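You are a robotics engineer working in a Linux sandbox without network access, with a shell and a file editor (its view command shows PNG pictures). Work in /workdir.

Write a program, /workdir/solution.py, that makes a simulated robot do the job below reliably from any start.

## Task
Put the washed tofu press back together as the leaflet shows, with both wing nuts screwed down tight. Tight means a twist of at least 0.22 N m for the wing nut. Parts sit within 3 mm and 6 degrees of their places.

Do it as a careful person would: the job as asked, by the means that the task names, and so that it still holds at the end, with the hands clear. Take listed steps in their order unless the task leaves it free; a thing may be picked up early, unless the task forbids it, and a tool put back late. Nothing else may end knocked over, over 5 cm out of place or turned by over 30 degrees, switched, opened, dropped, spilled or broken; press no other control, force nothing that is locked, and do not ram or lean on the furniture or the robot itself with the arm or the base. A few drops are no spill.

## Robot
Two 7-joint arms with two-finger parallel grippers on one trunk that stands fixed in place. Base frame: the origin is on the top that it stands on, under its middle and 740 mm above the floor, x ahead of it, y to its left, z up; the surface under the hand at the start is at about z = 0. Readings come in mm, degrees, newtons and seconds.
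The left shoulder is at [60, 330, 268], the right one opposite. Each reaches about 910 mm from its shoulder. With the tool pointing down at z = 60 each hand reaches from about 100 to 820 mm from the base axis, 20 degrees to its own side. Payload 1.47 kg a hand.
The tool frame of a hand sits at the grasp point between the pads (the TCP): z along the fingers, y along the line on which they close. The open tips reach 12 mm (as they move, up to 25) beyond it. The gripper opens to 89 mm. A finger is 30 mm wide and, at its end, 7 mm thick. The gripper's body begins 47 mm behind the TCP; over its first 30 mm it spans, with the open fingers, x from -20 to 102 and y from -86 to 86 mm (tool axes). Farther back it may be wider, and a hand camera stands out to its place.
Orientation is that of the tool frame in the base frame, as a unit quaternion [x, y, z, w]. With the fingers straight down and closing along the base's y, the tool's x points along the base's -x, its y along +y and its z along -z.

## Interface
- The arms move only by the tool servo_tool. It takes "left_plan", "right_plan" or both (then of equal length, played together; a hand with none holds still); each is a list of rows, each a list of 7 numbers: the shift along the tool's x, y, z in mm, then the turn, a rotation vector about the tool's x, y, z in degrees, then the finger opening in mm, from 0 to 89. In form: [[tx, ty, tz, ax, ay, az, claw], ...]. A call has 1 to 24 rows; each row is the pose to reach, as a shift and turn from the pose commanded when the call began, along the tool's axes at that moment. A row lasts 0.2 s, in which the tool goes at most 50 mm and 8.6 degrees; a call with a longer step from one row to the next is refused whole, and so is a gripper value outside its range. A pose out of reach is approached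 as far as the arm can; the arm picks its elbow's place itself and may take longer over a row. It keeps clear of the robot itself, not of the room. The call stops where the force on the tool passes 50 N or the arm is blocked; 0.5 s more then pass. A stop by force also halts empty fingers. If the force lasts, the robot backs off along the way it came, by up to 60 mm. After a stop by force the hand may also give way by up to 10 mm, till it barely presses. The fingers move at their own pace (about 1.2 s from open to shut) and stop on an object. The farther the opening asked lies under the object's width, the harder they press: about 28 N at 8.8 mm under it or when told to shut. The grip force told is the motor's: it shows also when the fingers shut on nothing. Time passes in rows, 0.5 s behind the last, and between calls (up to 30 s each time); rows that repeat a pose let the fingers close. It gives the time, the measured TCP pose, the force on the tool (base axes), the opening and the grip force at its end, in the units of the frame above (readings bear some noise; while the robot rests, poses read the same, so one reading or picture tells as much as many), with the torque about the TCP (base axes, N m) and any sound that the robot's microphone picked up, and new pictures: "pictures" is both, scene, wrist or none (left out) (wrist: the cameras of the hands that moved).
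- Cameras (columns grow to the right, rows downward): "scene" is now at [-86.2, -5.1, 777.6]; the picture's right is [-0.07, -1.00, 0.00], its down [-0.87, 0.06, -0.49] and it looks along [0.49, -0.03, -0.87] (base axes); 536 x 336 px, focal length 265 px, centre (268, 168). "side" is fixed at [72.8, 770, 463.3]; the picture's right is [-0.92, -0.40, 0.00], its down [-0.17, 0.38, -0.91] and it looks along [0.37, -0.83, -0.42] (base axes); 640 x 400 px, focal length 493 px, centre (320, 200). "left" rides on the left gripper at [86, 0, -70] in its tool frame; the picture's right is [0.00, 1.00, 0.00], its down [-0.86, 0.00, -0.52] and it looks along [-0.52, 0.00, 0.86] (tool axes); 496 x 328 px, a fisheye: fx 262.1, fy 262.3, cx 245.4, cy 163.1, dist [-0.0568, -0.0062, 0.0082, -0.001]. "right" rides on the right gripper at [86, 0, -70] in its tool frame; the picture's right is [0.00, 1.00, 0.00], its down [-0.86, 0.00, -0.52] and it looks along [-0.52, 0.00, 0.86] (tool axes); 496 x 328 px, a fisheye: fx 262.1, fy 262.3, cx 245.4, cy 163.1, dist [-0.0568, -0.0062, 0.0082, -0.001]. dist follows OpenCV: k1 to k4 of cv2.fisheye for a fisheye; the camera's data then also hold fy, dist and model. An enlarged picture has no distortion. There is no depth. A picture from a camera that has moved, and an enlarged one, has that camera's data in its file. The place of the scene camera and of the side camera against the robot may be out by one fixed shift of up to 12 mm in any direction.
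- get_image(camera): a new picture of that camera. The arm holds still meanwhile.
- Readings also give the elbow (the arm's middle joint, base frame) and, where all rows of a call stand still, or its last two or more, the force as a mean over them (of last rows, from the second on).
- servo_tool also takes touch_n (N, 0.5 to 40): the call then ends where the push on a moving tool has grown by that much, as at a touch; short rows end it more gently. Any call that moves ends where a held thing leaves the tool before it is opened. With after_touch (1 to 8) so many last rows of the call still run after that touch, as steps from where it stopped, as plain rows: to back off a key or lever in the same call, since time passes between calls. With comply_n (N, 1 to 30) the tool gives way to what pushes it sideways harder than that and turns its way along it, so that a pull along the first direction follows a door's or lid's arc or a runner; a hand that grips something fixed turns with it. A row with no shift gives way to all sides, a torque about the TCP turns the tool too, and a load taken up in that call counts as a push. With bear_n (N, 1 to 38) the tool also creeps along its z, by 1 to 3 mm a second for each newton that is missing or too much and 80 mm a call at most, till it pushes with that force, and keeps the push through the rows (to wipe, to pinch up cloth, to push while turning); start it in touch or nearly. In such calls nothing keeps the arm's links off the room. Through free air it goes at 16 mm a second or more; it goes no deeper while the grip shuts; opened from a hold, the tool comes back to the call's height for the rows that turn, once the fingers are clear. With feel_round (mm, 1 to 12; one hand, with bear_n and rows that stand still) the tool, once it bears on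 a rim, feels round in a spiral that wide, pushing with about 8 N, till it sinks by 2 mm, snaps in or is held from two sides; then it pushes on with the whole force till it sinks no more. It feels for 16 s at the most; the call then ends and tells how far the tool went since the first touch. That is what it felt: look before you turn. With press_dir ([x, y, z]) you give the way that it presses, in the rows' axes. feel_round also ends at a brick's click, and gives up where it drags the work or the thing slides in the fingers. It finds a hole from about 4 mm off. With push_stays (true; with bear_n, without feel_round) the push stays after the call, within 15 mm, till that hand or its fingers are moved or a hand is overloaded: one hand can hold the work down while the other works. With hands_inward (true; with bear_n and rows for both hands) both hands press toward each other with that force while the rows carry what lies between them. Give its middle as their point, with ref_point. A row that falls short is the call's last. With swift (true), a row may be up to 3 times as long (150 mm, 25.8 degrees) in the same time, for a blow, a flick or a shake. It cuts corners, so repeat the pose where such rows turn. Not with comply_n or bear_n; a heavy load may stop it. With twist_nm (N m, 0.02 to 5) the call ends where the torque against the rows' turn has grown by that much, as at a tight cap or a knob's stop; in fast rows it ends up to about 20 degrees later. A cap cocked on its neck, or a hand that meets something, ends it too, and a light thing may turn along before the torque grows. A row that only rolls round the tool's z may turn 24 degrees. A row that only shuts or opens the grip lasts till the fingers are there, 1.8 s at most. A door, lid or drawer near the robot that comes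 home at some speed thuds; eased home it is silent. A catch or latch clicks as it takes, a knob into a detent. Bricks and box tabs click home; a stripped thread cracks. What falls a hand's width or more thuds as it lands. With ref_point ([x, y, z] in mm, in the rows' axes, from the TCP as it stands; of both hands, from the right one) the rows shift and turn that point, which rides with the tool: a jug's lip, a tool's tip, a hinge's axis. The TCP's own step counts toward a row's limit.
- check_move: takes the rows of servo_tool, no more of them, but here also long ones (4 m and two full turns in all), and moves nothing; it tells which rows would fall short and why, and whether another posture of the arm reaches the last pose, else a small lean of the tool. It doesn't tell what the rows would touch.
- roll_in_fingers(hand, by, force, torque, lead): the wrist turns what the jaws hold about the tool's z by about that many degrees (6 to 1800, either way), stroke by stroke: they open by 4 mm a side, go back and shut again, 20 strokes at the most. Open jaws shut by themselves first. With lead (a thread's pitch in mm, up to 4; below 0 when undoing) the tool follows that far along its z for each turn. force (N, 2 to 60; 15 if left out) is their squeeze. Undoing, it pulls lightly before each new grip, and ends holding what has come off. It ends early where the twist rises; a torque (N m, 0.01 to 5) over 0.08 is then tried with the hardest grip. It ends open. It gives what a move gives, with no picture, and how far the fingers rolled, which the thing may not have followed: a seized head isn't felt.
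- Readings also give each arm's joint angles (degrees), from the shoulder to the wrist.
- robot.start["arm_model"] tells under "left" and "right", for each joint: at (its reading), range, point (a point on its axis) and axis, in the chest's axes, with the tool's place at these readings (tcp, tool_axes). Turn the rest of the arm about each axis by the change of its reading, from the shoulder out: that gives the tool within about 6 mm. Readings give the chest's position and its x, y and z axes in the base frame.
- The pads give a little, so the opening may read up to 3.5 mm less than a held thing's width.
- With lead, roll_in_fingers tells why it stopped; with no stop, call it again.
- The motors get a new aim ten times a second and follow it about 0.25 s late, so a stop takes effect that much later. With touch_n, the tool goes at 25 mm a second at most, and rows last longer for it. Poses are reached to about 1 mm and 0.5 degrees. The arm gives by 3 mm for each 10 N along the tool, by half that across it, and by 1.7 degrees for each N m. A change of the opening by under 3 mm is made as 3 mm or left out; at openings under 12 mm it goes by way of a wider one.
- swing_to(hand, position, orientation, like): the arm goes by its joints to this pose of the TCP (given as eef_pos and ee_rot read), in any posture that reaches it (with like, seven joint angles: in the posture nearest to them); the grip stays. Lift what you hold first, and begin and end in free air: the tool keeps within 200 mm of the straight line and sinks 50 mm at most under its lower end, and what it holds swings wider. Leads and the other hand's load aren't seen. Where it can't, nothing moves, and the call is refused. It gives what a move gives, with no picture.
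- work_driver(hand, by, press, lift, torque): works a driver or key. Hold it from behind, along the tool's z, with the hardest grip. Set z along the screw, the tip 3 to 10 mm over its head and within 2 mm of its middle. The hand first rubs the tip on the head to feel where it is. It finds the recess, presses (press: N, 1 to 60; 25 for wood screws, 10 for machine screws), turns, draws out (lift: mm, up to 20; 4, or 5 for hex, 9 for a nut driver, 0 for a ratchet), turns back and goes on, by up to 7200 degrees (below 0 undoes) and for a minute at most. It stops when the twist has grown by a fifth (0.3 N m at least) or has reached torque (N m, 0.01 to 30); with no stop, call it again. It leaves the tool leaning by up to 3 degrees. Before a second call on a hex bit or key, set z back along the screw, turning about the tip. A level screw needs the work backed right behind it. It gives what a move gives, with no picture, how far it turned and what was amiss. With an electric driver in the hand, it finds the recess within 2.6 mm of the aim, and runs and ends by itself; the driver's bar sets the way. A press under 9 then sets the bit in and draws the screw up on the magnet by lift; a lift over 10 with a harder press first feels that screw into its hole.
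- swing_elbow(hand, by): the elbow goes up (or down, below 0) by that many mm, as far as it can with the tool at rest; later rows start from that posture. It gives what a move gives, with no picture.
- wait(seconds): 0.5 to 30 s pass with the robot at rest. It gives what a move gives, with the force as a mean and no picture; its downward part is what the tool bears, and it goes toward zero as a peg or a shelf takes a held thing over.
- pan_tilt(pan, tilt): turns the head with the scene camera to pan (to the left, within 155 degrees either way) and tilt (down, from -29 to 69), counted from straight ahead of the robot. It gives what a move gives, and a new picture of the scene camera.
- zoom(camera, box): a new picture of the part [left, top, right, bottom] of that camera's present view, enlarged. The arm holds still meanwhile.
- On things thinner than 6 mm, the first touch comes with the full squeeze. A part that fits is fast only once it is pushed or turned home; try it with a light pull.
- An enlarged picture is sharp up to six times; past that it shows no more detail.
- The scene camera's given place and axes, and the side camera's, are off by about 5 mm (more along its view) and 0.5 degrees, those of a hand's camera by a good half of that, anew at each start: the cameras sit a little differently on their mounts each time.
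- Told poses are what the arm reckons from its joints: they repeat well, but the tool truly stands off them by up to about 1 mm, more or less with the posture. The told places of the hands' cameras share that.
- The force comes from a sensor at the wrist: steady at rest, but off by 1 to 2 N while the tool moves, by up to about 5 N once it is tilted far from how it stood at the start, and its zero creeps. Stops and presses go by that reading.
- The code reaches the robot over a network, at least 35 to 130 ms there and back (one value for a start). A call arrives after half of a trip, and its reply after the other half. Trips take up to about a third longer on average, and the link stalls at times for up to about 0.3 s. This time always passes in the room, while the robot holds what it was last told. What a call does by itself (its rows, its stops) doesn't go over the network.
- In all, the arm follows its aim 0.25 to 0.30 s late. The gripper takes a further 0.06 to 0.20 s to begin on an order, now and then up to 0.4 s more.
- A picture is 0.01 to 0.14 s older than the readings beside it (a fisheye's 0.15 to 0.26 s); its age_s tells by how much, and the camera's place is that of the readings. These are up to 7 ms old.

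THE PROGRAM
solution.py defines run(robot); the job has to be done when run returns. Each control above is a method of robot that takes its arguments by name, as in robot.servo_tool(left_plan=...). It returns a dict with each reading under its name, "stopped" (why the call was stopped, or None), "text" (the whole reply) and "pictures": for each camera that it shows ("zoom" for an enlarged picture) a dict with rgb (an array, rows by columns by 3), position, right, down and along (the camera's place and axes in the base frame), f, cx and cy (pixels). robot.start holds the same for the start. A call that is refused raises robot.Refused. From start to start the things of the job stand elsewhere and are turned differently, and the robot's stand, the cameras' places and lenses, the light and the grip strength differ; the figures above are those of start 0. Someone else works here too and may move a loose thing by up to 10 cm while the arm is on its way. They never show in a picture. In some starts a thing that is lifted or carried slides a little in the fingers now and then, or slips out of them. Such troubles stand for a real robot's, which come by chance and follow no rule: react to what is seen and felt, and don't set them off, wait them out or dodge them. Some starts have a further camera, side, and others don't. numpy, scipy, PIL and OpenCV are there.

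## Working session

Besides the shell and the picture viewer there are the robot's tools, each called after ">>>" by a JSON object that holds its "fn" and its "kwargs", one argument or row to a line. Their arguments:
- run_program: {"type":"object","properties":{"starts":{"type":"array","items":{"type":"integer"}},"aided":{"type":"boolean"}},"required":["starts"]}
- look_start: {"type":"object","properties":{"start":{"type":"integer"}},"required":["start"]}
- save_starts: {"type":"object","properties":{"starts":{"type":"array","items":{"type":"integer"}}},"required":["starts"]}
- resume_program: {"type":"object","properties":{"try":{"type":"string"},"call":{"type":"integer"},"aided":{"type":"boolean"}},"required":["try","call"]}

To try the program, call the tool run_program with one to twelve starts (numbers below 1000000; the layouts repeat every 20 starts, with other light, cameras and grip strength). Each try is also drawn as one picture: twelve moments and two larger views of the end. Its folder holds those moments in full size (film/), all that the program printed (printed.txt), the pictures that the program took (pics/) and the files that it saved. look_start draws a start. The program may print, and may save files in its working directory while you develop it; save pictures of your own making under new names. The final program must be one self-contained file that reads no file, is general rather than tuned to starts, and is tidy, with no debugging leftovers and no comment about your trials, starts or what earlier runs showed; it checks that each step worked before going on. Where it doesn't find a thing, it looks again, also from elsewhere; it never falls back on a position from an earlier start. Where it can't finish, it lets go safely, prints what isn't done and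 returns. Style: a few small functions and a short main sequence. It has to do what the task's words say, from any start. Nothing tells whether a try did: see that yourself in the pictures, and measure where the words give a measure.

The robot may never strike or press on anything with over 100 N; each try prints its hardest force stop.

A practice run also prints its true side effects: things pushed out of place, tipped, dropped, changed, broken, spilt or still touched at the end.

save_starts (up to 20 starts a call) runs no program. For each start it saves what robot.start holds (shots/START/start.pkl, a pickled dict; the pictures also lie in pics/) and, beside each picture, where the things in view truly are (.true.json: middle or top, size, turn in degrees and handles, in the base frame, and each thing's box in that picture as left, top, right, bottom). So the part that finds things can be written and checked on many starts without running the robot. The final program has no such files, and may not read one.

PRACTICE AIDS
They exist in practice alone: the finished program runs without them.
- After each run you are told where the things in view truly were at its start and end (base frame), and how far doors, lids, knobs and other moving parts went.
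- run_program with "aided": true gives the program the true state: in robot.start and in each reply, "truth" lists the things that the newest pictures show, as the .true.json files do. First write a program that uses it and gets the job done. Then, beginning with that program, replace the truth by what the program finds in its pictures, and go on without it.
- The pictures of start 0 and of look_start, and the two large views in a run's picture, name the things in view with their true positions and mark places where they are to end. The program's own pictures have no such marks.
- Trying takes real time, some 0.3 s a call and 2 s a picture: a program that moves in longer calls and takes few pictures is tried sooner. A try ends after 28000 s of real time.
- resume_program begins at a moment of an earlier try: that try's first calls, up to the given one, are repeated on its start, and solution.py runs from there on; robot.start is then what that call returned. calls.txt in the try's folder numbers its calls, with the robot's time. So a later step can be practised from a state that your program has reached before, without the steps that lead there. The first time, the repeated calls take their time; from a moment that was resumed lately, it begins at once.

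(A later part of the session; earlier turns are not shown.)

```bash
cd /workdir/dev; cat p0_*.py p1_*.py p2_*.py
```

```text
import collections
import functools
import itertools

import cv2
import numpy as np
from scipy.optimize import least_squares
from scipy.spatial import ConvexHull
from scipy.spatial.transform import Rotation

# ---------------------------------------------------------------- poses (4 x 4 matrices, mm and degrees)

inv = np.linalg.inv
norm = np.linalg.norm


def shift(x=0.0, y=0.0, z=0.0):
    pose = np.eye(4)
    pose[:3, 3] = x, y, z
    return pose


def twist(six):
    """The pose for a shift and a rotation vector."""
    pose = shift(*six[:3])
    pose[:3, :3] = cv2.Rodrigues(np.radians(np.array(six[3:], float)))[0]
    return pose


def untwist(pose):
    return np.r_[pose[:3, 3], Rotation.from_matrix(pose[:3, :3]).as_rotvec(degrees=True)]


def turn(axis, degrees):
    return twist([0, 0, 0] + [degrees * (axis == name) for name in "xyz"])


def upright(x, y, z, yaw):
    return shift(x, y, z) @ turn("z", yaw)


def raised(pose, height):
    return shift(z=height) @ pose


def apply(pose, points):
    return np.asarray(points, float) @ pose[:3, :3].T + pose[:3, 3]


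def yaw_of(pose):
    return np.degrees(np.arctan2(pose[1, 0], pose[0, 0]))


def tilt_of(pose):
    return np.degrees(np.arccos(np.clip(pose[2, 2], -1, 1)))


def gap_between(a, b):
    """Distance and angle between two poses."""
    six = untwist(inv(a) @ b)
    return norm(six[:3]), norm(six[3:])


def unit(vectors):
    return vectors / np.maximum(norm(vectors, axis=-1, keepdims=True), 1e-9)


# ---------------------------------------------------------------- shapes

def circle(centre, radius, count=24, plane=(0, 1)):
    angles = np.arange(count) * 2 * np.pi / count
    points = np.tile(np.array(centre, float), (count, 1))
    points[:, plane[0]] += radius * np.cos(angles)
    points[:, plane[1]] += radius * np.sin(angles)
    return points


def rectangle(x, y, z, half_x, half_y):
    return [(x + a * half_x, y + b * half_y, z) for a, b in ((-1, -1), (1, -1), (1, 1), (-1, 1))]


def box_corners(xs, ys, zs):
    return np.array(list(itertools.product(xs, ys, zs)), float)


class Shape:
    """A thing's visible edges, sampled as points with directions, and its convex solids."""

    def __init__(self, spacing=2.0):
        self.spacing = spacing
        self.points, self.ways, self.rods, self.solids = np.zeros((0, 3)), np.zeros((0, 3)), [], []
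        self.hulls = []

    def edge(self, a, b):
        a, b = np.array(a, float), np.array(b, float)
        count = max(1, int(round(norm(b - a) / self.spacing)))
        steps = (np.arange(count)[:, None] + 0.5) / count
        self.points = np.vstack([self.points, a + steps * (b - a)])
        self.ways = np.vstack([self.ways, np.tile(unit(b - a), (count, 1))])

    def loop(self, corners):
        for a, b in zip(corners, np.roll(corners, -1, 0)):
            self.edge(a, b)

    def solid(self, corners):
        self.hulls.append(ConvexHull(np.array(corners, float)))
        self.solids.append(np.unique(self.hulls[-1].equations.round(5), axis=0))

    def include(self, shape, pose):
        self.points = np.vstack([self.points, apply(pose, shape.points)])
        self.ways = np.vstack([self.ways, shape.ways @ pose[:3, :3].T])
        for hull in shape.hulls:
            self.solid(apply(pose, hull.points))

    def corners(self):
        return np.vstack([hull.points for hull in self.hulls])

    def middle(self):
        return (self.corners.min(0) + self.corners.max(0)) / 2

    def extent(self):
        return np.ptp(self.corners, axis=0) / 2

    def skin(self):
        """Points all over the surface, the closer together the nearer they are to the origin."""
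        points = []
        for hull in self.hulls:
            for triangle in hull.points[hull.simplices]:
                count = int(norm(triangle - np.roll(triangle, 1, 0), axis=1).max() / 4) + 1
                a, b = np.nonzero(np.add.outer(np.arange(count + 1), np.arange(count + 1)) <= count)
                points.append(np.stack([a, b, count - a - b], 1) / count @ triangle)
        points = np.vstack(points)
        cell = 4.0 * 2 ** np.digitize(norm(points, axis=1), (60, 130))[:, None]
        kept = np.unique(np.c_[points // cell, cell], axis=0, return_index=True)[1]
        return np.vstack([self.corners, points[kept]])

    def block(self, half_x, half_y, low, high):
        foot, top = rectangle(0, 0, low, half_x, half_y), rectangle(0, 0, high, half_x, half_y)
        self.loop(foot)
        self.loop(top)
        for a, b in zip(foot, top):
            self.edge(a, b)
        self.solid(foot + top)

    def rod(self, x, radius, low, high):
        """An upright cylinder, whose outline depends on the view."""
        self.rods.append((x, radius, low, high))
        self.solid(np.vstack([circle((x, 0, z), radius, 12) for z in (low, high)]))

    def edges_from(self, eye):
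        points, ways = [self.points], [self.ways]
        for x, radius, low, high in self.rods:
            to_eye = eye[:2] - (x, 0)
            spread = np.arccos(min(1.0, radius / max(norm(to_eye), 1e-6)))
            heights = np.arange(low + self.spacing / 2, high, self.spacing)
            for angle in np.arctan2(to_eye[1], to_eye[0]) + np.array([-spread, spread]):
                line = np.tile([x + radius * np.cos(angle), radius * np.sin(angle), 0], (len(heights), 1))
                line[:, 2] = heights
                points.append(line)
                ways.append(np.tile([0, 0, 1.0], (len(heights), 1)))
        return np.vstack(points), np.vstack(ways)

    def hides(self, eye, points, margin):
        """Which points lie behind a solid, grown by the margin, as seen from the eye."""
        hidden = np.zeros(len(points), bool)
        for planes in self.solids:
            start = planes[:, :3] @ eye + planes[:, 3] - margin
            rate = (points - eye) @ planes[:, :3].T
            cross = -start / np.where(np.abs(rate) < 1e-9, 1e-9, rate)
            enter = np.where(rate <= -1e-9, cross, 0).max(1)
            leave = np.where(rate > -1e-9, cross, 1).min(1)
            hidden |= np.maximum(enter, 0) < np.minimum(leave, 1)
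        return hidden

    def distance(self, points):
        """A lower bound of each point's distance from the shape; below zero inside it."""
        return np.min([(planes[:, :3] @ points.T + planes[:, 3:]).max(0) for planes in self.solids], axis=0)
from p1_geom import *
# ---------------------------------------------------------------- the press, its surroundings and the hand
# Each part has its origin in the middle of its underside and its length along x.

PLATE_TOP, STUD_X, STUD_TOP, OVER_STUDS, BAR_TOP = 23.7, 104.0, 136.0, 150.0, 118.0
HUB_RADIUS, HUB_HEIGHT = 9.0, 11.3
WING = [(9, 3.2), (15.9, 6.2), (21.3, 15.4), (20.4, 21.0), (15.3, 22.1), (7.65, 12.8)]
SIDES = (-1, 1)
STUD_AXES = box_corners((-STUD_X, STUD_X), [0], np.linspace(30, STUD_TOP, 12))


class Kind(Shape):
    """A shape with a name, the poses in which it looks the same, the ways it can lie, and faces to take it by."""

    def __init__(self, name, spacing=2.0):
        super().__init__(spacing)
        self.name, self.twins, self.pinches = name, [np.eye(4), turn("z", 180)], []
        self.rests = [np.eye(4)]

    def grounded(self, attitude):
        """The pose in that attitude with the middle over the origin and the lowest corner at its level."""
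        x, y, _ = apply(attitude, self.middle)
        return shift(-x, -y, -apply(attitude, self.corners)[:, 2].min()) @ attitude

    def settled(self, pose):
        """The pose tipped into the nearest of the ways in which the thing can lie."""
        up = max((pose[:3, :3] @ (rest @ twin)[2, :3] for rest in self.rests for twin in self.twins), key=lambda way: way[2])
        righting = unit(np.cross(up, (0, 0, 1))) * np.degrees(np.arccos(min(1, up[2])))
        return (shift(*apply(pose, self.middle)[:2], apply(pose, self.corners)[:, 2].min())
                @ self.grounded(twist([0, 0, 0, *righting]) @ pose))

    def twofold(self, attitude):
        """Whether the thing looks the same after half a turn on the table."""
        return any((attitude @ twin @ inv(attitude))[2, 2] > 0.99 for twin in self.twins[1:])

    def leanings(self):
        """Ways in which it can lie against other things."""
        tilts = [("x", 22), ("x", 45), ("x", 68), ("y", 18), ("y", 38)]
        return [self.grounded(turn(axis, side * angle) @ rest) for rest in self.rests for axis, angle in tilts
                for side in ((1,) if self.twofold(rest) else SIDES) if angle < 60 or len(self.rests) == 1]

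    def allow_rest(self, attitude):
        self.rests.append(self.grounded(attitude))

    def allow_flip(self, height):
        self.twins += [twin @ shift(z=height) @ turn("x", 180) for twin in self.twins]

    def pinch(self, frame, width, half_x, half_z, dislike=0):
        """Two faces that lie the width apart along the frame's y."""
        self.pinches.append((frame, width, half_x, half_z, dislike))


def make_base():
    base = Kind("base")
    base.block(124.7, 64.8, 0, PLATE_TOP)
    for side in SIDES:
        base.loop(rectangle(0, side * 37, PLATE_TOP, 95.7, 6.65))
        base.rod(side * STUD_X, 4, PLATE_TOP + 8, STUD_TOP - 1)
        base.loop(circle((side * STUD_X, 0, STUD_TOP), 3.2, 12))
        base.solid(np.vstack([circle((side * STUD_X, 0, z), 8, 6) for z in (PLATE_TOP, PLATE_TOP + 6)]))
        base.rod(side * 50, 4.1, PLATE_TOP + 1, PLATE_TOP + 8)
        base.loop(circle((side * 50, 0, PLATE_TOP + 7.7), 4.1, 12))
    return base


def make_floor():
    floor = Kind("slotted floor")
    floor.block(69, 29, 0, 12)
    for z in (0, 12):
        for side in SIDES:
            floor.loop(circle((side * 50, 0, z), 4.6, 16))
        for x in range(-30, 31, 15):
            floor.loop(rectangle(x, 0, z, 1.4, 20.8))
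    floor.allow_flip(12)
    floor.pinch(shift(z=6), 58, 69, 6)
    return floor


def make_wall(name, half, height, notch, holes, notches_up):
    """notch is its inner side, its outer side and its depth; the mouth is bevelled."""
    wall = Kind(name)
    inner, outer, depth = notch
    mouth, root, back, bevel = (height, height - depth, 0, height - 2) if notches_up else (0, depth, height, 2)
    outline = [(inner - 2, mouth), (inner, bevel), (inner, root), (outer, root), (outer, bevel), (outer + 2, mouth),
               (half, mouth), (half, back)]
    outline += [(-x, z) for x, z in outline[::-1]]
    for y in (-6, 6):
        wall.loop([(x, y, z) for x, z in outline])
        for (x, z), side in itertools.product(holes, SIDES):
            wall.loop(circle((side * x, y, z), 1.95, 8, (0, 2)))
    for x, z in outline:
        wall.edge((x, -6, z), (x, 6, z))
    ear = [(outer, back)] + outline[4:8]
    for piece in ([(x, z) for x in (-half, half) for z in (back, root)], ear, [(-x, z) for x, z in ear],
                  [(side * x, z) for side in SIDES for x, z in [(inner, back)] + outline[:2]]):
        wall.solid([(x, y, z) for x, z in piece for y in (-6, 6)])
    wall.allow_rest(turn("x", 90))
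    wall.pinch(shift(z=height / 2), 12, inner - 2 if notches_up else half, height / 2)
    wall.pinch(shift(z=height / 2) @ turn("x", 90), height, inner - 2 if notches_up else half, 6)
    return wall


def make_lid():
    lid = Kind("lid")
    lid.block(69, 30, 0, 12)
    lid.block(39.3, 9.55, 12, 65.5)
    lid.allow_rest(turn("x", 110.5))
    lid.pinch(shift(z=39), 20, 38, 27)
    lid.pinch(shift(z=39) @ turn("z", 90), 80, 10, 27, 4)
    return lid


def make_bar():
    bar = Kind("cross bar")
    bar.block(122, 14, 0, 16)
    for side, z in itertools.product(SIDES, (0, 16)):
        bar.loop(circle((side * STUD_X, 0, z), 5, 16))
    bar.allow_flip(16)
    bar.allow_rest(turn("x", 90))
    bar.pinch(shift(z=8), 28, 122, 8)
    bar.pinch(shift(z=8) @ turn("x", 90), 16, 122, 14, 2)
    return bar


def make_nut():
    nut = Kind("wing nut", 0.8)
    nut.rod(0, HUB_RADIUS, 0, HUB_HEIGHT)
    for z in (0, HUB_HEIGHT):
        nut.loop(circle((0, 0, z), HUB_RADIUS, 48))
        nut.loop(circle((0, 0, z), 4.4, 32))
    for side in SIDES:
        faces = [[(side * x, y, z) for x, z in WING] for y in (-1.4, 1.4)]
        for face in faces:
            for a, b in zip(face, face[1:]):
                nut.edge(a, b)
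        nut.solid(faces[0] + faces[1])
    for tilt, roll in ((90, -18), (90, 18), (126, 0)):
        nut.allow_rest(turn("x", tilt) @ turn("z", roll))
    return nut


def make_board(name, studs):
    """A drying board with its cleats, rails and pins, each given as x, y, half length and half width."""
    board = Kind(name, 4.0)
    board.block(135, 142.5, 0, 8)
    for x, y, half_x, half_y in studs:
        board.loop(rectangle(x, y, 17, half_x, half_y))
        board.solid(box_corners((x - half_x, x + half_x), (y - half_y, y + half_y), (8, 18)))
    board.twins = [np.eye(4)]
    return board


def make_leaflet():
    """The leaflet leans back from its lower edge, which runs along y."""
    leaflet = Kind("leaflet", 6.0)
    face = [(0, -210, 2), (0, 210, 2), (153, 210, 267), (153, -210, 267)]
    leaflet.loop(face)
    leaflet.solid(face + rectangle(96, 0, 0, 97, 210))
    leaflet.twins = [np.eye(4)]
    return leaflet


BASE, FLOOR, LID, BAR, NUT, LEAFLET = make_base(), make_floor(), make_lid(), make_bar(), make_nut(), make_leaflet()
LONG_WALL = make_wall("long wall", 95, 60, (69.7, 82.3, 30), [(x, z) for x in (15, 45) for z in (24, 42)], True)
SHORT_WALL = make_wall("short wall", 56, 55, (30.65, 43.4, 25.9), [(14, 19.3), (14, 37.4)], False)
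FIRST_BOARD = make_board("first board", [(x, y + d, 6, 3) for x in (-60, 60) for y in (15, 95) for d in (-9.5, 9.5)]
                         + [(-85, -85, 4, 20), (5, -85, 4, 20), (90, -85, 3, 3)])
SECOND_BOARD = make_board("second board", [(x + d, y, 3, 6) for x in (-95, -30) for y in (-83, -47) for d in (-9.5, 9.5)]
                          + [(-70, 112, 4, 14), (70, 112, 4, 14), (70, -70, 3, 3)])
BOARDS, PARTS = (FIRST_BOARD, SECOND_BOARD), (FLOOR, LONG_WALL, SHORT_WALL, LID, BAR, NUT)


def finger_reach(opening):
    """How far the finger tips stand beyond the TCP."""
    return np.sqrt(55 ** 2 - (opening / 2 - 9.035) ** 2) - 30.04


@functools.lru_cache(None)
def hand_shape(opening, whole=True):
    """The gripper in its tool frame; without the whole, only what its own camera can see."""
    hand, half, tip = Shape(), opening / 2, finger_reach(opening)
    for side in SIDES:
        for levels in (((0, 7), (12, 7)), ((12, 9), (22, 13), (38, 13)), ((38, 20), (70, 42), (95, 44))):
            hand.solid(np.vstack([box_corners((-15, 15), (side * half, side * (half + thick)), [tip - back])
                                  for back, thick in levels]))
    hand.solid(rectangle(0, 0, -47, 24, 50) + rectangle(0, 0, -85, 36, 55) + rectangle(0, 0, -150, 41, 51))
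    if whole:
        hand.solid(box_corners((-61, -30), (-20, 20), (-128, -77)))
        hand.solid(np.vstack([box_corners((70, 113), (-17, 17), (-105, -62)), box_corners([35], (-17, 17), (-150, -115))]))
        hand.solid(np.vstack([circle((0, 0, z), radius, 12) for z, radius in ((-150, 45), (-170, 60), (-260, 50))]))
    return handcat: 'p0_*.py': No such file or directory
```

```bash
cd /workdir/dev; cat p3_*.py p4_*.py
```

```text
from p1_geom import *
# ---------------------------------------------------------------- pictures and edge fitting

class View:
    """A picture without distortion, with the pose of its camera."""

    def __init__(self, picture, correction=np.eye(4), blockers=()):
        told = shift(*picture["position"])
        axes = np.array([picture["right"], picture["down"], picture["along"]]).T
        told[:3, :3] = Rotation.from_matrix(axes).as_matrix()
        self.told, self.pose = told, told @ correction
        self.f, self.centre = picture["f"], np.array([picture["cx"], picture["cy"]]) - 0.5
        self.rgb = picture["rgb"].astype(np.float32)
        self.smooth = cv2.GaussianBlur(self.rgb, (0, 0), 0.7)
        self.blockers = list(blockers)
        self.shown = np.ones(self.rgb.shape[:2], bool)

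    def project(self, points):
        local = apply(inv(self.pose), points)
        return local[..., :2] / np.maximum(local[..., 2:], 1.0) * self.f + self.centre

    def contains(self, pixels, border=3):
        inner = np.clip(pixels, border, np.array(self.shown.shape[::-1]) - 1 - border)
        return (inner == pixels).all(-1) & self.shown[inner[..., 1].astype(int), inner[..., 0].astype(int)]

    def sample(self, pixels):
        pixels = pixels.astype(np.float32)
        return cv2.remap(self.smooth, pixels[..., 0], pixels[..., 1], cv2.INTER_CUBIC,
                         borderMode=cv2.BORDER_REPLICATE)

    def blocked(self, points, others=()):
        """Which points are hidden by the hand or by the other things."""
        hidden = np.zeros(len(points), bool)
        for shape, pose in self.blockers + list(others):
            back = inv(pose)
            hidden |= shape.hides(apply(back, self.pose[:3, 3]), apply(back, points), 1.0)
        return hidden

    def visible_edges(self, shape, pose, others=()):
        eye = apply(inv(pose), self.pose[:3, 3])
        points, ways = shape.edges_from(eye)
        keep = self.contains(self.project(apply(pose, points)))
        keep &= np.abs((unit(points - eye) * ways).sum(1)) < 0.96
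        points, ways = points[keep], ways[keep]
        keep = ~shape.hides(eye, points, -0.08) & ~self.blocked(apply(pose, points), others)
        return points[keep], ways[keep]

    def slopes(self, points, ways, reach):
        """How sharply the colour changes across each edge point, in steps of half a pixel to either side."""
        pixels = self.project(points)
        along = unit(self.project(points + 0.1 * ways) - pixels)
        normals = along[:, ::-1] * (1, -1)
        steps = np.arange(-np.ceil(reach) - 1.5, np.ceil(reach) + 1.6, 0.5)
        line = pixels[:, None] + steps[:, None] * normals[:, None]
        profile = sum(self.sample(line + side * along[:, None]) for side in (-1.5, 0, 1.5)) / 3
        slope = norm(profile[:, 2:] - profile[:, :-2], axis=2) / (profile[:, 1:-1].mean(2) + 100) * 100
        return pixels, normals, steps[1:-1], slope

    def match_edges(self, points, ways, reach):
        """For each edge point: its pixel, its normal, and the offset and strength of the edge found along that."""
        pixels, normals, steps, slope = self.slopes(points, ways, reach)
        before, here, after = slope[:, :-2], slope[:, 1:-1], slope[:, 2:]
        places = steps[1:-1] + 0.25 * np.clip((after - before) / np.maximum(2 * here - before - after, 1e-6), -1, 1)
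        merit = ((here >= before) & (here > after)) * np.minimum(here, 30) * np.exp(-2 * (places / reach) ** 2)
        best = np.arange(len(points)), merit.argmax(1)
        return pixels, normals, places[best], here[best] * (merit[best] > 0)

    def sensitivity(self, pose, points, pixels, normals):
        """Pixels that each edge point moves along its normal for each mm and degree of the pose."""
        moved = [self.project(apply(pose @ twist(0.05 * step), points)) for step in np.eye(6)]
        return np.stack([((m - pixels) * normals).sum(1) / 0.05 for m in moved], 1)

    def scale_at(self, points):
        return self.f / np.median(apply(inv(self.pose), points)[:, 2])


def search(shape, guess, view, spread, others=()):
    """The pose within about twice the spread of the guess whose edges meet the most contrast."""
    points, ways = view.visible_edges(shape, guess, others)
    if len(points) < 12:
        return guess
    random = np.random.default_rng(0)
    chosen = random.permutation(len(points))[:250]
    points, ways = points[chosen], ways[chosen]
    world, turned = apply(guess, points), ways @ guess[:3, :3].T
    rows = view.sensitivity(guess, points, *view.slopes(world, turned, 1)[:2]) * spread
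    reach = float(np.clip(2.5 * np.percentile(norm(rows, axis=1), 90), 3, 80))
    _, _, steps, slope = view.slopes(world, turned, reach)
    contrast = np.clip((slope - 1.5) / 9, 0, 1).astype(np.float32) ** 0.7
    tries, width = random.normal(size=(3000, 6)), reach / 6
    for _ in range(6):
        size = 2 * int(width) + 1
        soft = cv2.blur(cv2.dilate(contrast, np.ones((1, size))), (size, 1))
        soft -= soft.mean(1, keepdims=True)
        columns = np.clip(np.round((tries @ rows.T - steps[0]) * 2), 0, len(steps) - 1).astype(int)
        score = soft[np.arange(len(points)), columns].mean(1) - 0.004 * (tries ** 2).sum(1)
        best = tries[np.argsort(-score)[:25]]
        width *= 0.6
        wander = np.linalg.cholesky(inv(rows.T @ rows / len(rows) / max(width, 0.5) ** 2 + 4 * np.eye(6)))
        tries = np.vstack([best, np.repeat(best, 40, 0) + 0.6 * random.normal(size=(1000, 6)) @ wander.T])
    return guess @ twist(best[0] * spread)


def fit(shape, guess, views, spread, others=()):
    """Finds a pose near the guess from the edges in the views, of which the first should be the widest.

    spread tells how far the guess may be out along and about the shape's axes.
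    Gives the pose, the share of its edges that were found (the direction with the fewest counts for half), and the
    information that the edges held.
    """
    spread = np.array(spread, float)
    prior = np.diag(1.0 / spread ** 2)
    pose, information = search(shape, guess, views[0], spread, others), np.zeros((6, 6))
    for stage in range(6):
        if stage % 3 == 0:
            edges = [view.visible_edges(shape, pose, others) for view in views]
        rows, offsets, weights, limits, hits, facings = [], [], [], [], [], []
        for view, (points, ways) in zip(views, edges):
            if len(points) == 0:
                continue
            scale = view.scale_at(apply(pose, points))
            width = max(2.0, 0.45 * scale) * (1 + 2 * 0.5 ** stage)
            pixels, normals, offset, strength = view.match_edges(apply(pose, points), ways @ pose[:3, :3].T, width)
            rows.append(view.sensitivity(pose, points, pixels, normals))
            offsets.append(offset)
            weights.append(np.clip((strength - 1.5) / 6, 0, 1))
            limits.append(np.full(len(offset), width / 4))
            hits.append((strength > 3) & (np.abs(offset) < max(1.0, 0.3 * scale)))
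            facings.append(normals)
        if sum(map(len, rows)) < 12:
            return guess, 0.0, information
        rows, offsets, weights, limits, hits, facings = map(np.concatenate, (rows, offsets, weights, limits, hits, facings))
        step = np.zeros(6)
        for loose in (3, 1.5, 1, 1):
            weight = weights / (1 + ((offsets - rows @ step) / (loose * limits)) ** 2) / (2 * limits) ** 2
            information = (rows.T * weight) @ rows
            step = np.linalg.solve(information + prior,
                                   rows.T @ (weight * offsets) - prior @ untwist(inv(guess) @ pose))
        pose = pose @ twist(step)
    facing = (facings @ circle((0, 0), 1, 16).T) ** 4
    return pose, (hits.mean() + (hits @ facing / (facing.sum(0) + 0.5)).min()) / 2, information
from p2_shapes import *
from p3_fit import *
# ---------------------------------------------------------------- finding things in a picture

Sighting = collections.namedtuple("Sighting", "merit pose")
BINS = 8


def overhead(views, points, pixel):
    """Joins views from one place into one that looks straight down on the points, with that many mm to a pixel."""
    eye = views[0].pose[:3, 3]
    ground = (points[:, :2] - eye[:2]) * eye[2] / np.maximum(eye[2] - points[:, 2:], eye[2] / 3)
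    low, high = np.clip([ground.min(0) - 10, ground.max(0) + 10], [[-900], [-880]], [[1180], [1200]])
    xs, ys = np.arange(low[0], high[0], pixel), np.arange(high[1], low[1], -pixel)
    grid = np.stack(np.broadcast_arrays(xs + eye[0], ys[:, None] + eye[1], 0.0), -1)
    rgb, depth = np.zeros(grid.shape, np.float32), np.full(grid.shape[:2], -np.inf)
    for view in views:
        pixels = view.project(grid).astype(np.float32)
        inside = np.minimum(pixels + 1, np.array(view.rgb.shape[1::-1]) - pixels).min(2)
        inside = np.where(view.contains(pixels, 0), inside, np.minimum(inside, 0))
        part = cv2.remap(view.rgb, pixels[..., 0], pixels[..., 1], cv2.INTER_LINEAR, borderMode=cv2.BORDER_REPLICATE)
        rgb[inside > depth], depth = part[inside > depth], np.maximum(depth, inside)
    joined = View({"position": eye, "right": (1, 0, 0), "down": (0, -1, 0), "along": (0, 0, -1), "rgb": rgb,
                   "f": eye[2] / pixel, "cx": 0.5 - low[0] / pixel, "cy": 0.5 + high[1] / pixel},
                  blockers=views[0].blockers)
    joined.shown = cv2.morphologyEx(np.uint8(depth > 0), cv2.MORPH_CLOSE, np.ones((5, 5))) > 0
    return joined


def silhouette(view, items):
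    mask = np.zeros(view.shown.shape, np.uint8)
    for shape, pose in items:
        for hull in shape.hulls:
            pixels = np.clip(view.project(apply(pose, hull.points)), -30000, 30000).astype(np.int32)
            cv2.fillConvexPoly(mask, cv2.convexHull(pixels), 1)
    return mask > 0


def open_ground(view, others):
    """Where the view shows the table and what lies on it."""
    return view.shown & ~silhouette(view, view.blockers + [item for item in others if item[0] is LEAFLET])


def edge_maps(view, others, slack):
    """For each direction, how near each pixel is to an edge that the other things don't account for."""
    gain = 100 / 8 / (view.smooth.mean(2, keepdims=True) + 100)
    across, down = (cv2.Sobel(view.smooth, -1, *order) * gain for order in ((1, 0), (0, 1)))
    known = np.zeros(view.shown.shape, np.uint8)
    for shape, pose in others:
        for pixel in view.project(apply(pose, view.visible_edges(shape, pose, without(others, pose))[0])):
            cv2.circle(known, pixel.round().astype(int).tolist(), 2, 1, -1)
    ground, size, maps = open_ground(view, others), (2 * slack + 1,) * 2, []
    for angle in np.arange(BINS) * np.pi / BINS:
        along, normal = (norm(across * np.cos(a) + down * np.sin(a), axis=2) for a in (angle, angle + np.pi / 2))
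        strength = np.clip((normal - 1.5 * along - 1) / 4, 0, 1) * (ground & (known == 0))
        strength = np.maximum(strength, 0.35 * (~ground | (known > 0))).astype(np.float32)
        maps.append(cv2.blur(cv2.dilate(strength, cv2.getStructuringElement(cv2.MORPH_ELLIPSE, size)), size))
    return np.float32(maps - 0.3 * np.mean(maps, axis=0))


def without(items, pose):
    return [item for item in items if item[1] is not pose]


@functools.lru_cache(None)
def template(kind, direction):
    """A spread of the edge points that show from that direction."""
    eye = kind.middle + 600 * unit(np.array(direction, float))
    points, ways = kind.edges_from(eye)
    shown = np.flatnonzero(~kind.hides(eye, points, -0.08))
    chosen = shown[np.linspace(0, len(shown) - 1, 70).astype(int)]
    return points[chosen], ways[chosen]


def best_match(kind, pose, view, maps, offsets):
    """The score and the pose where the kind's edges match best, among shifts of the pose along the table."""
    eye = view.pose[:3, 3]
    points, ways = template(kind, tuple(np.round(4 * unit(apply(inv(pose), eye) - kind.middle))))
    points = apply(pose, points)
    pixels = view.project(points)
    along = view.project(points + 0.1 * ways @ pose[:3, :3].T) - pixels
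    bins = np.round(np.arctan2(along[:, 1], along[:, 0]) / np.pi * BINS).astype(int) % BINS
    moves = offsets * view.f / np.maximum(eye[2] - points[:, 2:], 20)
    columns = np.clip(pixels[:, :1] + moves + 0.5, 0, maps.shape[2] - 1).astype(int)
    rows = np.clip(pixels[:, 1:] - moves + 0.5, 0, maps.shape[1] - 1).astype(int) + bins[:, None] * maps.shape[1]
    scores = maps.take(rows[:, None] * maps.shape[2] + columns[:, :, None]).mean(0)
    x, y = np.unravel_index(scores.argmax(), scores.shape)
    return Sighting(scores[x, y], shift(offsets[x], offsets[y]) @ pose)


def candidates(kind, attitudes, view, maps, spots, offsets):
    """Rough poses of the kind about the spots, the likeliest first."""
    step, found = np.degrees(1.5 * (offsets[1] - offsets[0]) / kind.extent.max()), []
    for attitude in attitudes:
        yaws = np.arange(-45, 45, step) if kind is LEAFLET else np.arange(0, 180 if kind.twofold(attitude) else 360, step)
        for spot in spots:
            matches = [best_match(kind, upright(*spot, yaw) @ attitude, view, maps, offsets) for yaw in yaws]
            scores = np.array([match.merit for match in matches])
            peaks = (scores >= np.roll(scores, 1)) & (scores >= np.roll(scores, -1))
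            found += [match for match, peak in zip(matches, peaks) if peak]
    return sorted(found, key=lambda match: -match.merit)


def metal_spots(view, others, heights):
    """Points at these heights where something small is much bluer than its surroundings."""
    blue = np.uint8(np.clip(500 * (view.smooth[..., 2] + 5) / (view.smooth.sum(2) + 15), 0, 255))
    lifted = cv2.morphologyEx(cv2.GaussianBlur(blue, (0, 0), 1.2), cv2.MORPH_TOPHAT, np.ones((35, 35)))
    metal = cv2.GaussianBlur(np.float32(np.minimum(lifted, 30) * open_ground(view, others)), (0, 0), 8)
    rows, columns = np.nonzero((metal == cv2.dilate(metal, np.ones((31, 31)))) & (metal > 4))
    order, eye = np.argsort(-metal[rows, columns])[:8], view.pose[:3, 3]
    slopes = (np.c_[columns, rows][order] - view.centre) * (1, -1) / view.f
    return [np.r_[eye[:2] + slope * (eye[2] - z - 9), z] for slope in slopes for z in heights]


def levelled(spread, pose):
    """A spread along and about the table's axes, told in the pose's own."""
    return np.sqrt(np.reshape(spread, (2, 3)) ** 2 @ pose[:3, :3] ** 2).ravel()


def examine(kind, guess, view, spread, others, more_views=()):
    """The fitted pose and its merit: the share of its edges that were found, less where little of it is in view."""
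    pose = fit(kind, guess, [view, *more_views], levelled(spread, guess), others)[0]
    pose, share, _ = fit(kind, pose, [view, *more_views], levelled(spread, pose) / 2, others)
    eye = apply(inv(pose), view.pose[:3, 3])
    whole = (~kind.hides(eye, kind.edges_from(eye)[0], -0.08)).sum()
    return Sighting(share * min(1.0, 0.3 + 1.2 * len(view.visible_edges(kind, pose, others)[0]) / whole), pose)


def plausible(kind, pose, others):
    """Whether the thing would lie on something, with no good part of it inside the others."""
    points = apply(pose, kind.skin)
    depths = [shape.distance(apply(inv(at), points)) + 4 * (shape in BOARDS) for shape, at in others]
    depth = np.min([points[:, 2] + 5] + depths, axis=0)
    return (depth < 2).mean() < 0.6 and (depth < -2.5).mean() < 0.2 and (depth.min() < 8 or points[:, 2].min() < 24)


def locate(kind, view, area, others, askew=False):
    """The best sighting of a thing of that kind whose middle lies in the area, given by two opposite corners.

    If askew, the thing may also lean on the others or lie on top of them.
    """
    low, high = np.array(area, float)
    reach, loose = norm(kind.extent[:2]), kind in PARTS
    heights = (4, 26, 50, 78, 104) if askew else (4,) if kind is NUT else (8 * loose,)
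    volume = box_corners(*zip(low - reach, high + reach), (0, 2 * kind.extent[2] + 20 + heights[-1]))
    above = overhead([view], volume, 1.0 if kind is NUT else 1.5)
    if kind is NUT:
        spots = [spot for spot in metal_spots(above, others, heights) if (spot[:2] > low).all() and (spot[:2] < high).all()]
        maps, offsets, spread = edge_maps(above, others, 1), np.arange(-12, 13, 2.0), np.array([2, 2, 3, 6, 6, 6])
    else:
        spots = list(itertools.product(*(np.arange(start, end, 100) + 50 for start, end in zip(low, high)), heights))
        maps, offsets = edge_maps(above, others, 2), np.arange(-48, 49, 4.0)
        spread = np.array([4, 4, 5, 4, 4, 2.5] if loose else [4, 4, 2, 0.5, 0.5, 2])
    attitudes = kind.rests + (kind.leanings() if askew else [])
    tried, best = [], Sighting(0.0, None)
    for score, guess in candidates(kind, attitudes, above, maps, spots, offsets):
        if len(tried) == (30 if askew else 8):
            break
        if all(max(gap_between(guess @ twin, earlier)) > 12 for earlier in tried for twin in kind.twins):
            tried.append(guess)
            sighting = examine(kind, guess, view, spread * (1, 1, 2, 2, 2, 1) if askew else spread, others)
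            if DBG: print('   ', kind.name, round(float(score), 2), round(sighting.merit, 2), sighting.pose[:3, 3].round(), round(yaw_of(sighting.pose)), round(tilt_of(sighting.pose)), plausible(kind, sighting.pose, others))  #D
            if sighting.merit > best.merit and (not loose or plausible(kind, sighting.pose, others)):
                best = sighting
    return best
DBG = False  #D
```

```bash
cd /workdir/dev; cat p5_*.py
```

```text
from p4_detect import *
# ---------------------------------------------------------------- the arms

MOUNT = shift(86.2, 0, -70.5) @ turn("y", -31.1) @ turn("z", 90)
OPEN = 89


class Trouble(Exception):
    """A step did not work out."""


class Moved(Trouble):
    """The base is no longer where the step was aimed."""


class NoWay(Trouble):
    """The arm can't go where it should."""


def pointing_down(x, y, z, yaw, lean=0.0):
    """A tool pose with the camera on the side of the yaw."""
    return upright(x, y, z, yaw) @ turn("x", 180) @ turn("y", lean)


class Chain:
    """An arm's kinematics, for many postures at once."""

    def __init__(self, model, chest):
        self.rest, self.limits = np.array(model["at"]), np.array(model["range"]) + (2, -2)
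        self.points, self.axes = apply(chest, model["point"]), unit(np.array(model["axis"])) @ chest[:3, :3].T
        self.tool = shift(*model["tcp"])
        self.tool[:3, :3] = Rotation.from_matrix(np.array(model["tool_axes"]).T).as_matrix()
        self.tool = chest @ self.tool

    def forward(self, angles):
        """The tool's poses, and each joint's place and axis."""
        frames, points, axes = np.tile(np.eye(4), (len(angles), 1, 1)), [], []
        for point, axis, angle in zip(self.points, self.axes, np.radians(angles - self.rest).T):
            points.append(frames[:, :3, :3] @ point + frames[:, :3, 3])
            axes.append(frames[:, :3, :3] @ axis)
            step = np.tile(np.eye(4), (len(angles), 1, 1))
            step[:, :3, :3] = Rotation.from_rotvec(angle[:, None] * axis).as_matrix()
            step[:, :3, 3] = point - step[:, :3, :3] @ point
            frames = frames @ step
        return frames @ self.tool, np.stack(points, 1), np.stack(axes, 1)

    def links(self, angles):
        """Points along the forearm and the wrist."""
        tools, points, axes = self.forward(angles)
        elbow, wrist = points[:, 3], points[:, 5]
        forearm = axes[:, 4] * ((elbow - wrist) * axes[:, 4]).sum(1, keepdims=True)
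        neck = tools[:, :3, 3] - 240 * tools[:, :3, 2]
        return np.stack([wrist + part * forearm for part in np.linspace(0, 1, 8)] + [elbow, points[:, 6], neck], 1)

    def housing(self, points, axes):
        """Where the upper arm starts, to one side of the shoulder."""
        return points[..., 1, :] + 90 * axes[..., 1, :] * np.sign(self.axes[0, 2])

    def clears_itself(self, angles, carried):
        """Whether the points that the tool carries stay off the shoulder and the upper arm."""
        tools, points, axes = self.forward(angles)
        spots = carried @ tools[:, :3, :3].transpose(0, 2, 1) + tools[:, None, :3, 3]
        housing, clear = self.housing(points, axes), np.ones(len(angles), bool)
        for end in (points[:, 1], points[:, 2]):
            span, offsets = (end - housing)[:, None], spots - housing[:, None]
            along = np.clip((offsets * span).sum(2, keepdims=True) / (span ** 2).sum(2, keepdims=True), 0, 1)
            clear &= norm(offsets - along * span, axis=2).min(1) > 66
        return clear

    def bulk(self, angles):
        """The room that the upper arm and the forearm take in one posture, with the margin that the robot keeps."""
        _, (points,), (axes,) = self.forward(angles[None])
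        housing = self.housing(points, axes)
        ball = 80 * unit(np.delete(box_corners(*[(-1, 0, 1)] * 3), 13, 0))
        bulk = Shape()
        for ends in ([points[1], housing], [housing, points[2]], [points[3], points[5]], [points[5], points[6]]):
            bulk.solid(np.vstack([end + ball for end in ends]))
        return bulk

    def solve(self, goals, seeds):
        """Joint angles for each goal, keeping the elbow's swivel near its seed, and whether they reach it."""
        angles = seeds.copy()
        for count in range(45):
            tools, points, axes = self.forward(angles)
            turns = Rotation.from_matrix(goals[:, :3, :3] @ tools[:, :3, :3].transpose(0, 2, 1)).as_rotvec()
            error = np.c_[goals[:, :3, 3] - tools[:, :3, 3], 200 * turns]
            rates = np.concatenate([np.cross(axes, tools[:, None, :3, 3] - points), 200 * axes], 2)
            pinned = (angles <= self.limits[:, 0]) | (angles >= self.limits[:, 1])
            pinned[:, 6] = False
            rates[pinned] *= 0.3
            swivel = np.zeros_like(angles)
            swivel[:, 2] = np.radians(seeds - angles)[:, 2] * 0.2 * (count < 30)
            error_left = error - np.einsum("nj,njk->nk", swivel, rates)
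            push = np.linalg.solve(rates.transpose(0, 2, 1) @ rates + 100 * np.eye(6), error_left[..., None])
            step = np.degrees((rates @ push)[..., 0] + swivel)
            angles += step * np.minimum(1, 20 / np.maximum(np.abs(step).max(1, keepdims=True), 1e-9))
            angles[:, :6] = np.clip(angles[:, :6], *self.limits[:6].T)
        angles[:, 6] = (angles[:, 6] + 180) % 360 - 180
        return angles, (norm(error, axis=1) < 1) & (np.abs(angles[:, 6]) < self.limits[6, 1])

    def postures(self, goals):
        """Postures with the elbow swung to either side for each goal, with how awkward they are, or infinity."""
        swivels = np.array([0.0, 45, -45, 80, -80])
        away = goals[:, :3, 3] - 250 * goals[:, :3, 2] - self.points[0]
        seeds = np.tile([0.0, 10, 0, 130, 0, 70, 0], (len(goals), len(swivels), 1))
        seeds[..., 0] = np.degrees(np.arctan2(away[:, 1:2], away[:, :1])) * np.sign(self.axes[0, 2]) - swivels
        seeds[..., 2] = swivels
        angles, reached = self.solve(np.repeat(goals, len(swivels), 0), seeds.reshape(-1, 7))
        slack = np.minimum(angles - self.limits[:, 0], self.limits[:, 1] - angles)
        awkward = (np.exp(-slack / (6, 6, 6, 4, 6, 6, 12)).sum(1) * 4 + (angles[:, 2] / 50) ** 2 + (angles[:, 4] / 70) ** 2
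                   + 6 * np.exp(-np.abs(angles[:, 5]) / 12) + 8 * np.exp((10 - angles[:, 3]) / 30)
                   + np.exp((angles[:, 3] - 165) / 7))
        reached &= (angles[:, 5] > 8) & (np.abs(angles[:, 4]) < 110)
        return angles.reshape(len(goals), -1, 7), np.where(reached, awkward, np.inf).reshape(len(goals), -1)


class Arm:
    """One arm with its gripper and its camera."""

    def __init__(self, robot, name):
        self.robot, self.name, self.reply = robot, name, robot.start
        chest = shift(*robot.start["chest position"])
        chest[:3, :3] = np.array(robot.start["chest axes"]).T
        self.chain = Chain(robot.start["arm_model"][name], chest)
        self.shoulder = self.chain.points[0]
        self.side = np.sign(self.shoulder[1])
        self.rest_pose = pointing_down(self.shoulder[0] - 60, self.shoulder[1] + 400 * self.side, 240, 60 * self.side)
        self.lens = robot.start["pictures"][name]
        self.aim, self.opening = self.pose, OPEN
        self.correction, self.bias, self.blockers = np.eye(4), np.eye(4), []
        self.held, self.hold, self.width = None, None, None
        self.refused = []

    def reading(self, name):
        return np.array(self.reply[f"{self.name}_{name}"])

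    @property
    def pose(self):
        pose = shift(*self.reading("eef_pos"))
        pose[:3, :3] = Rotation.from_quat(self.reading("ee_rot")).as_matrix()
        return pose

    @property
    def angles(self):
        return self.reading("joint angles")

    @property
    def gap(self):
        return float(self.reading("finger_gap"))

    @property
    def load_pose(self):
        return self.pose @ self.bias @ self.hold

    def shun(self, pose):
        """Notes a pose of the tool that didn't work, so that others are preferred."""
        self.refused.append(pose)

    def check_hold(self):
        if self.held and self.gap < self.opening + 4:
            thing, self.held = self.held, None
            thing.pose = self.load_pose
            thing.lose()
            raise Trouble(f"the {thing.kind.name} slipped out")

    def rows_to(self, goal, step, degrees):
        six = untwist(inv(self.aim) @ goal)
        count = int(max(1, np.ceil(norm(six[:3]) / step), np.ceil(norm(six[3:]) / degrees)))
        return [[*(six * (row + 1) / count), self.opening] for row in range(min(count, 24))], count <= 24

    def play(self, rows, **options):
        """Runs the rows; tells whether they ran to their end."""
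        try:
            self.reply = self.robot.servo_tool(**{f"{self.name}_plan": np.array(rows, float).tolist()}, **options)
        except self.robot.Refused as refusal:
            raise Trouble(f"a move was refused: {refusal}") from None
        heard(self)  #D
        self.aim = self.aim @ twist(rows[-1][:6])
        distance, angle = gap_between(self.aim, self.pose)
        arrived = not self.reply["stopped"] and distance < 4 and angle < 3
        if not arrived and not self.reply["stopped"]: note("SHORT", self.name, distance, angle, self.angles, self.reply["text"][:160])  #D
        if not arrived or "bear_n" in options or "comply_n" in options:
            self.aim = self.pose
        return arrived

    def line(self, goal, step=30.0, degrees=8.0, **options):
        """Moves straight to the goal; tells whether it got there."""
        while True:
            rows, last = self.rows_to(goal, step, degrees)
            arrived = self.play(rows, **options)
            if last or not arrived:
                return arrived

    def reaches(self, goal):
        rows = np.array(self.rows_to(goal, 15, 8)[0]).tolist()
        return "fall short" not in self.robot.check_move(**{f"{self.name}_plan": rows})["text"]

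    def go(self, goal, step=30.0):
        arrived = self.line(goal, step) or not self.reply["stopped"] and self.line(goal, step)
        self.check_hold()
        if not arrived:
            raise Trouble(f"the {self.name} hand was held up: {self.reply['stopped'] or 'out of reach'}")

    def fingers(self, opening):
        self.opening = float(np.clip(opening, 0, OPEN))
        self.play([[0, 0, 0, 0, 0, 0, self.opening]])

    def swing(self, goal, angles):
        """Goes by the joints; where the robot refuses, the way is taken in halves."""
        try:
            self.reply = self.robot.swing_to(hand=self.name, position=goal[:3, 3].tolist(), like=angles.tolist(),
                                             orientation=Rotation.from_matrix(goal[:3, :3]).as_quat().tolist())
        except self.robot.Refused as refusal:
            note("swing refused", self.angles, angles)  #D
            if np.abs(angles - self.angles)[:6].max() < 25:
                raise NoWay(f"the {self.name} arm finds no way: {refusal}") from None
            middle = (self.angles + angles) / 2
            self.swing(self.chain.forward(middle[None])[0][0], middle)
            self.swing(goal, angles)
        self.aim = self.pose
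        heard(self)  #D
        self.check_hold()
        if self.reply["stopped"]:
            raise Trouble(f"the {self.name} arm was held up: {self.reply['stopped']}")

    def box_round(self, points):
        """The part of the fisheye picture whose enlargement shows the points."""
        local = apply(inv(self.pose @ MOUNT @ self.correction), points)
        flat = np.clip(local[:, :2] / np.maximum(local[:, 2:], 20), -0.85, 0.85)
        half = np.ptp(flat, axis=0).max() / 2 + 0.06
        square = (flat.min(0) + flat.max(0)) / 2 + half * np.array([(-1, -1), (1, -1), (1, 1), (-1, 1)])
        angles = np.arctan(norm(square, axis=1, keepdims=True))
        pixels = unit(square) * angles * (1 + self.lens["dist"][0] * angles ** 2) * self.lens["f"]
        columns, rows = np.sort(pixels + (self.lens["cx"], self.lens["cy"]), axis=0).T
        height, width = self.lens["rgb"].shape[:2]
        left, top = np.clip([columns[1], rows[1]], 0, [width - 40, height - 40])
        right, bottom = np.clip([columns[2], rows[2]], [left + 40, top + 40], [width, height])
        return [float(value) for value in (left, top, right, bottom)]

    def look(self, points, settle=True):
        if settle:
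            self.reply = self.robot.wait(seconds=0.5)
            self.check_hold()
        picture = self.robot.zoom(camera=self.name, box=self.box_round(points))["pictures"]["zoom"]
        view = View(picture, self.correction)
        view.tool = view.told @ inv(MOUNT)
        view.gap = self.gap  #D
        view.blockers = [(hand_shape(round(self.gap), False), view.tool)] + self.blockers
        self.bias = inv(self.pose) @ view.tool
        if self.held:
            self.held.pose = self.load_pose
        return view
```

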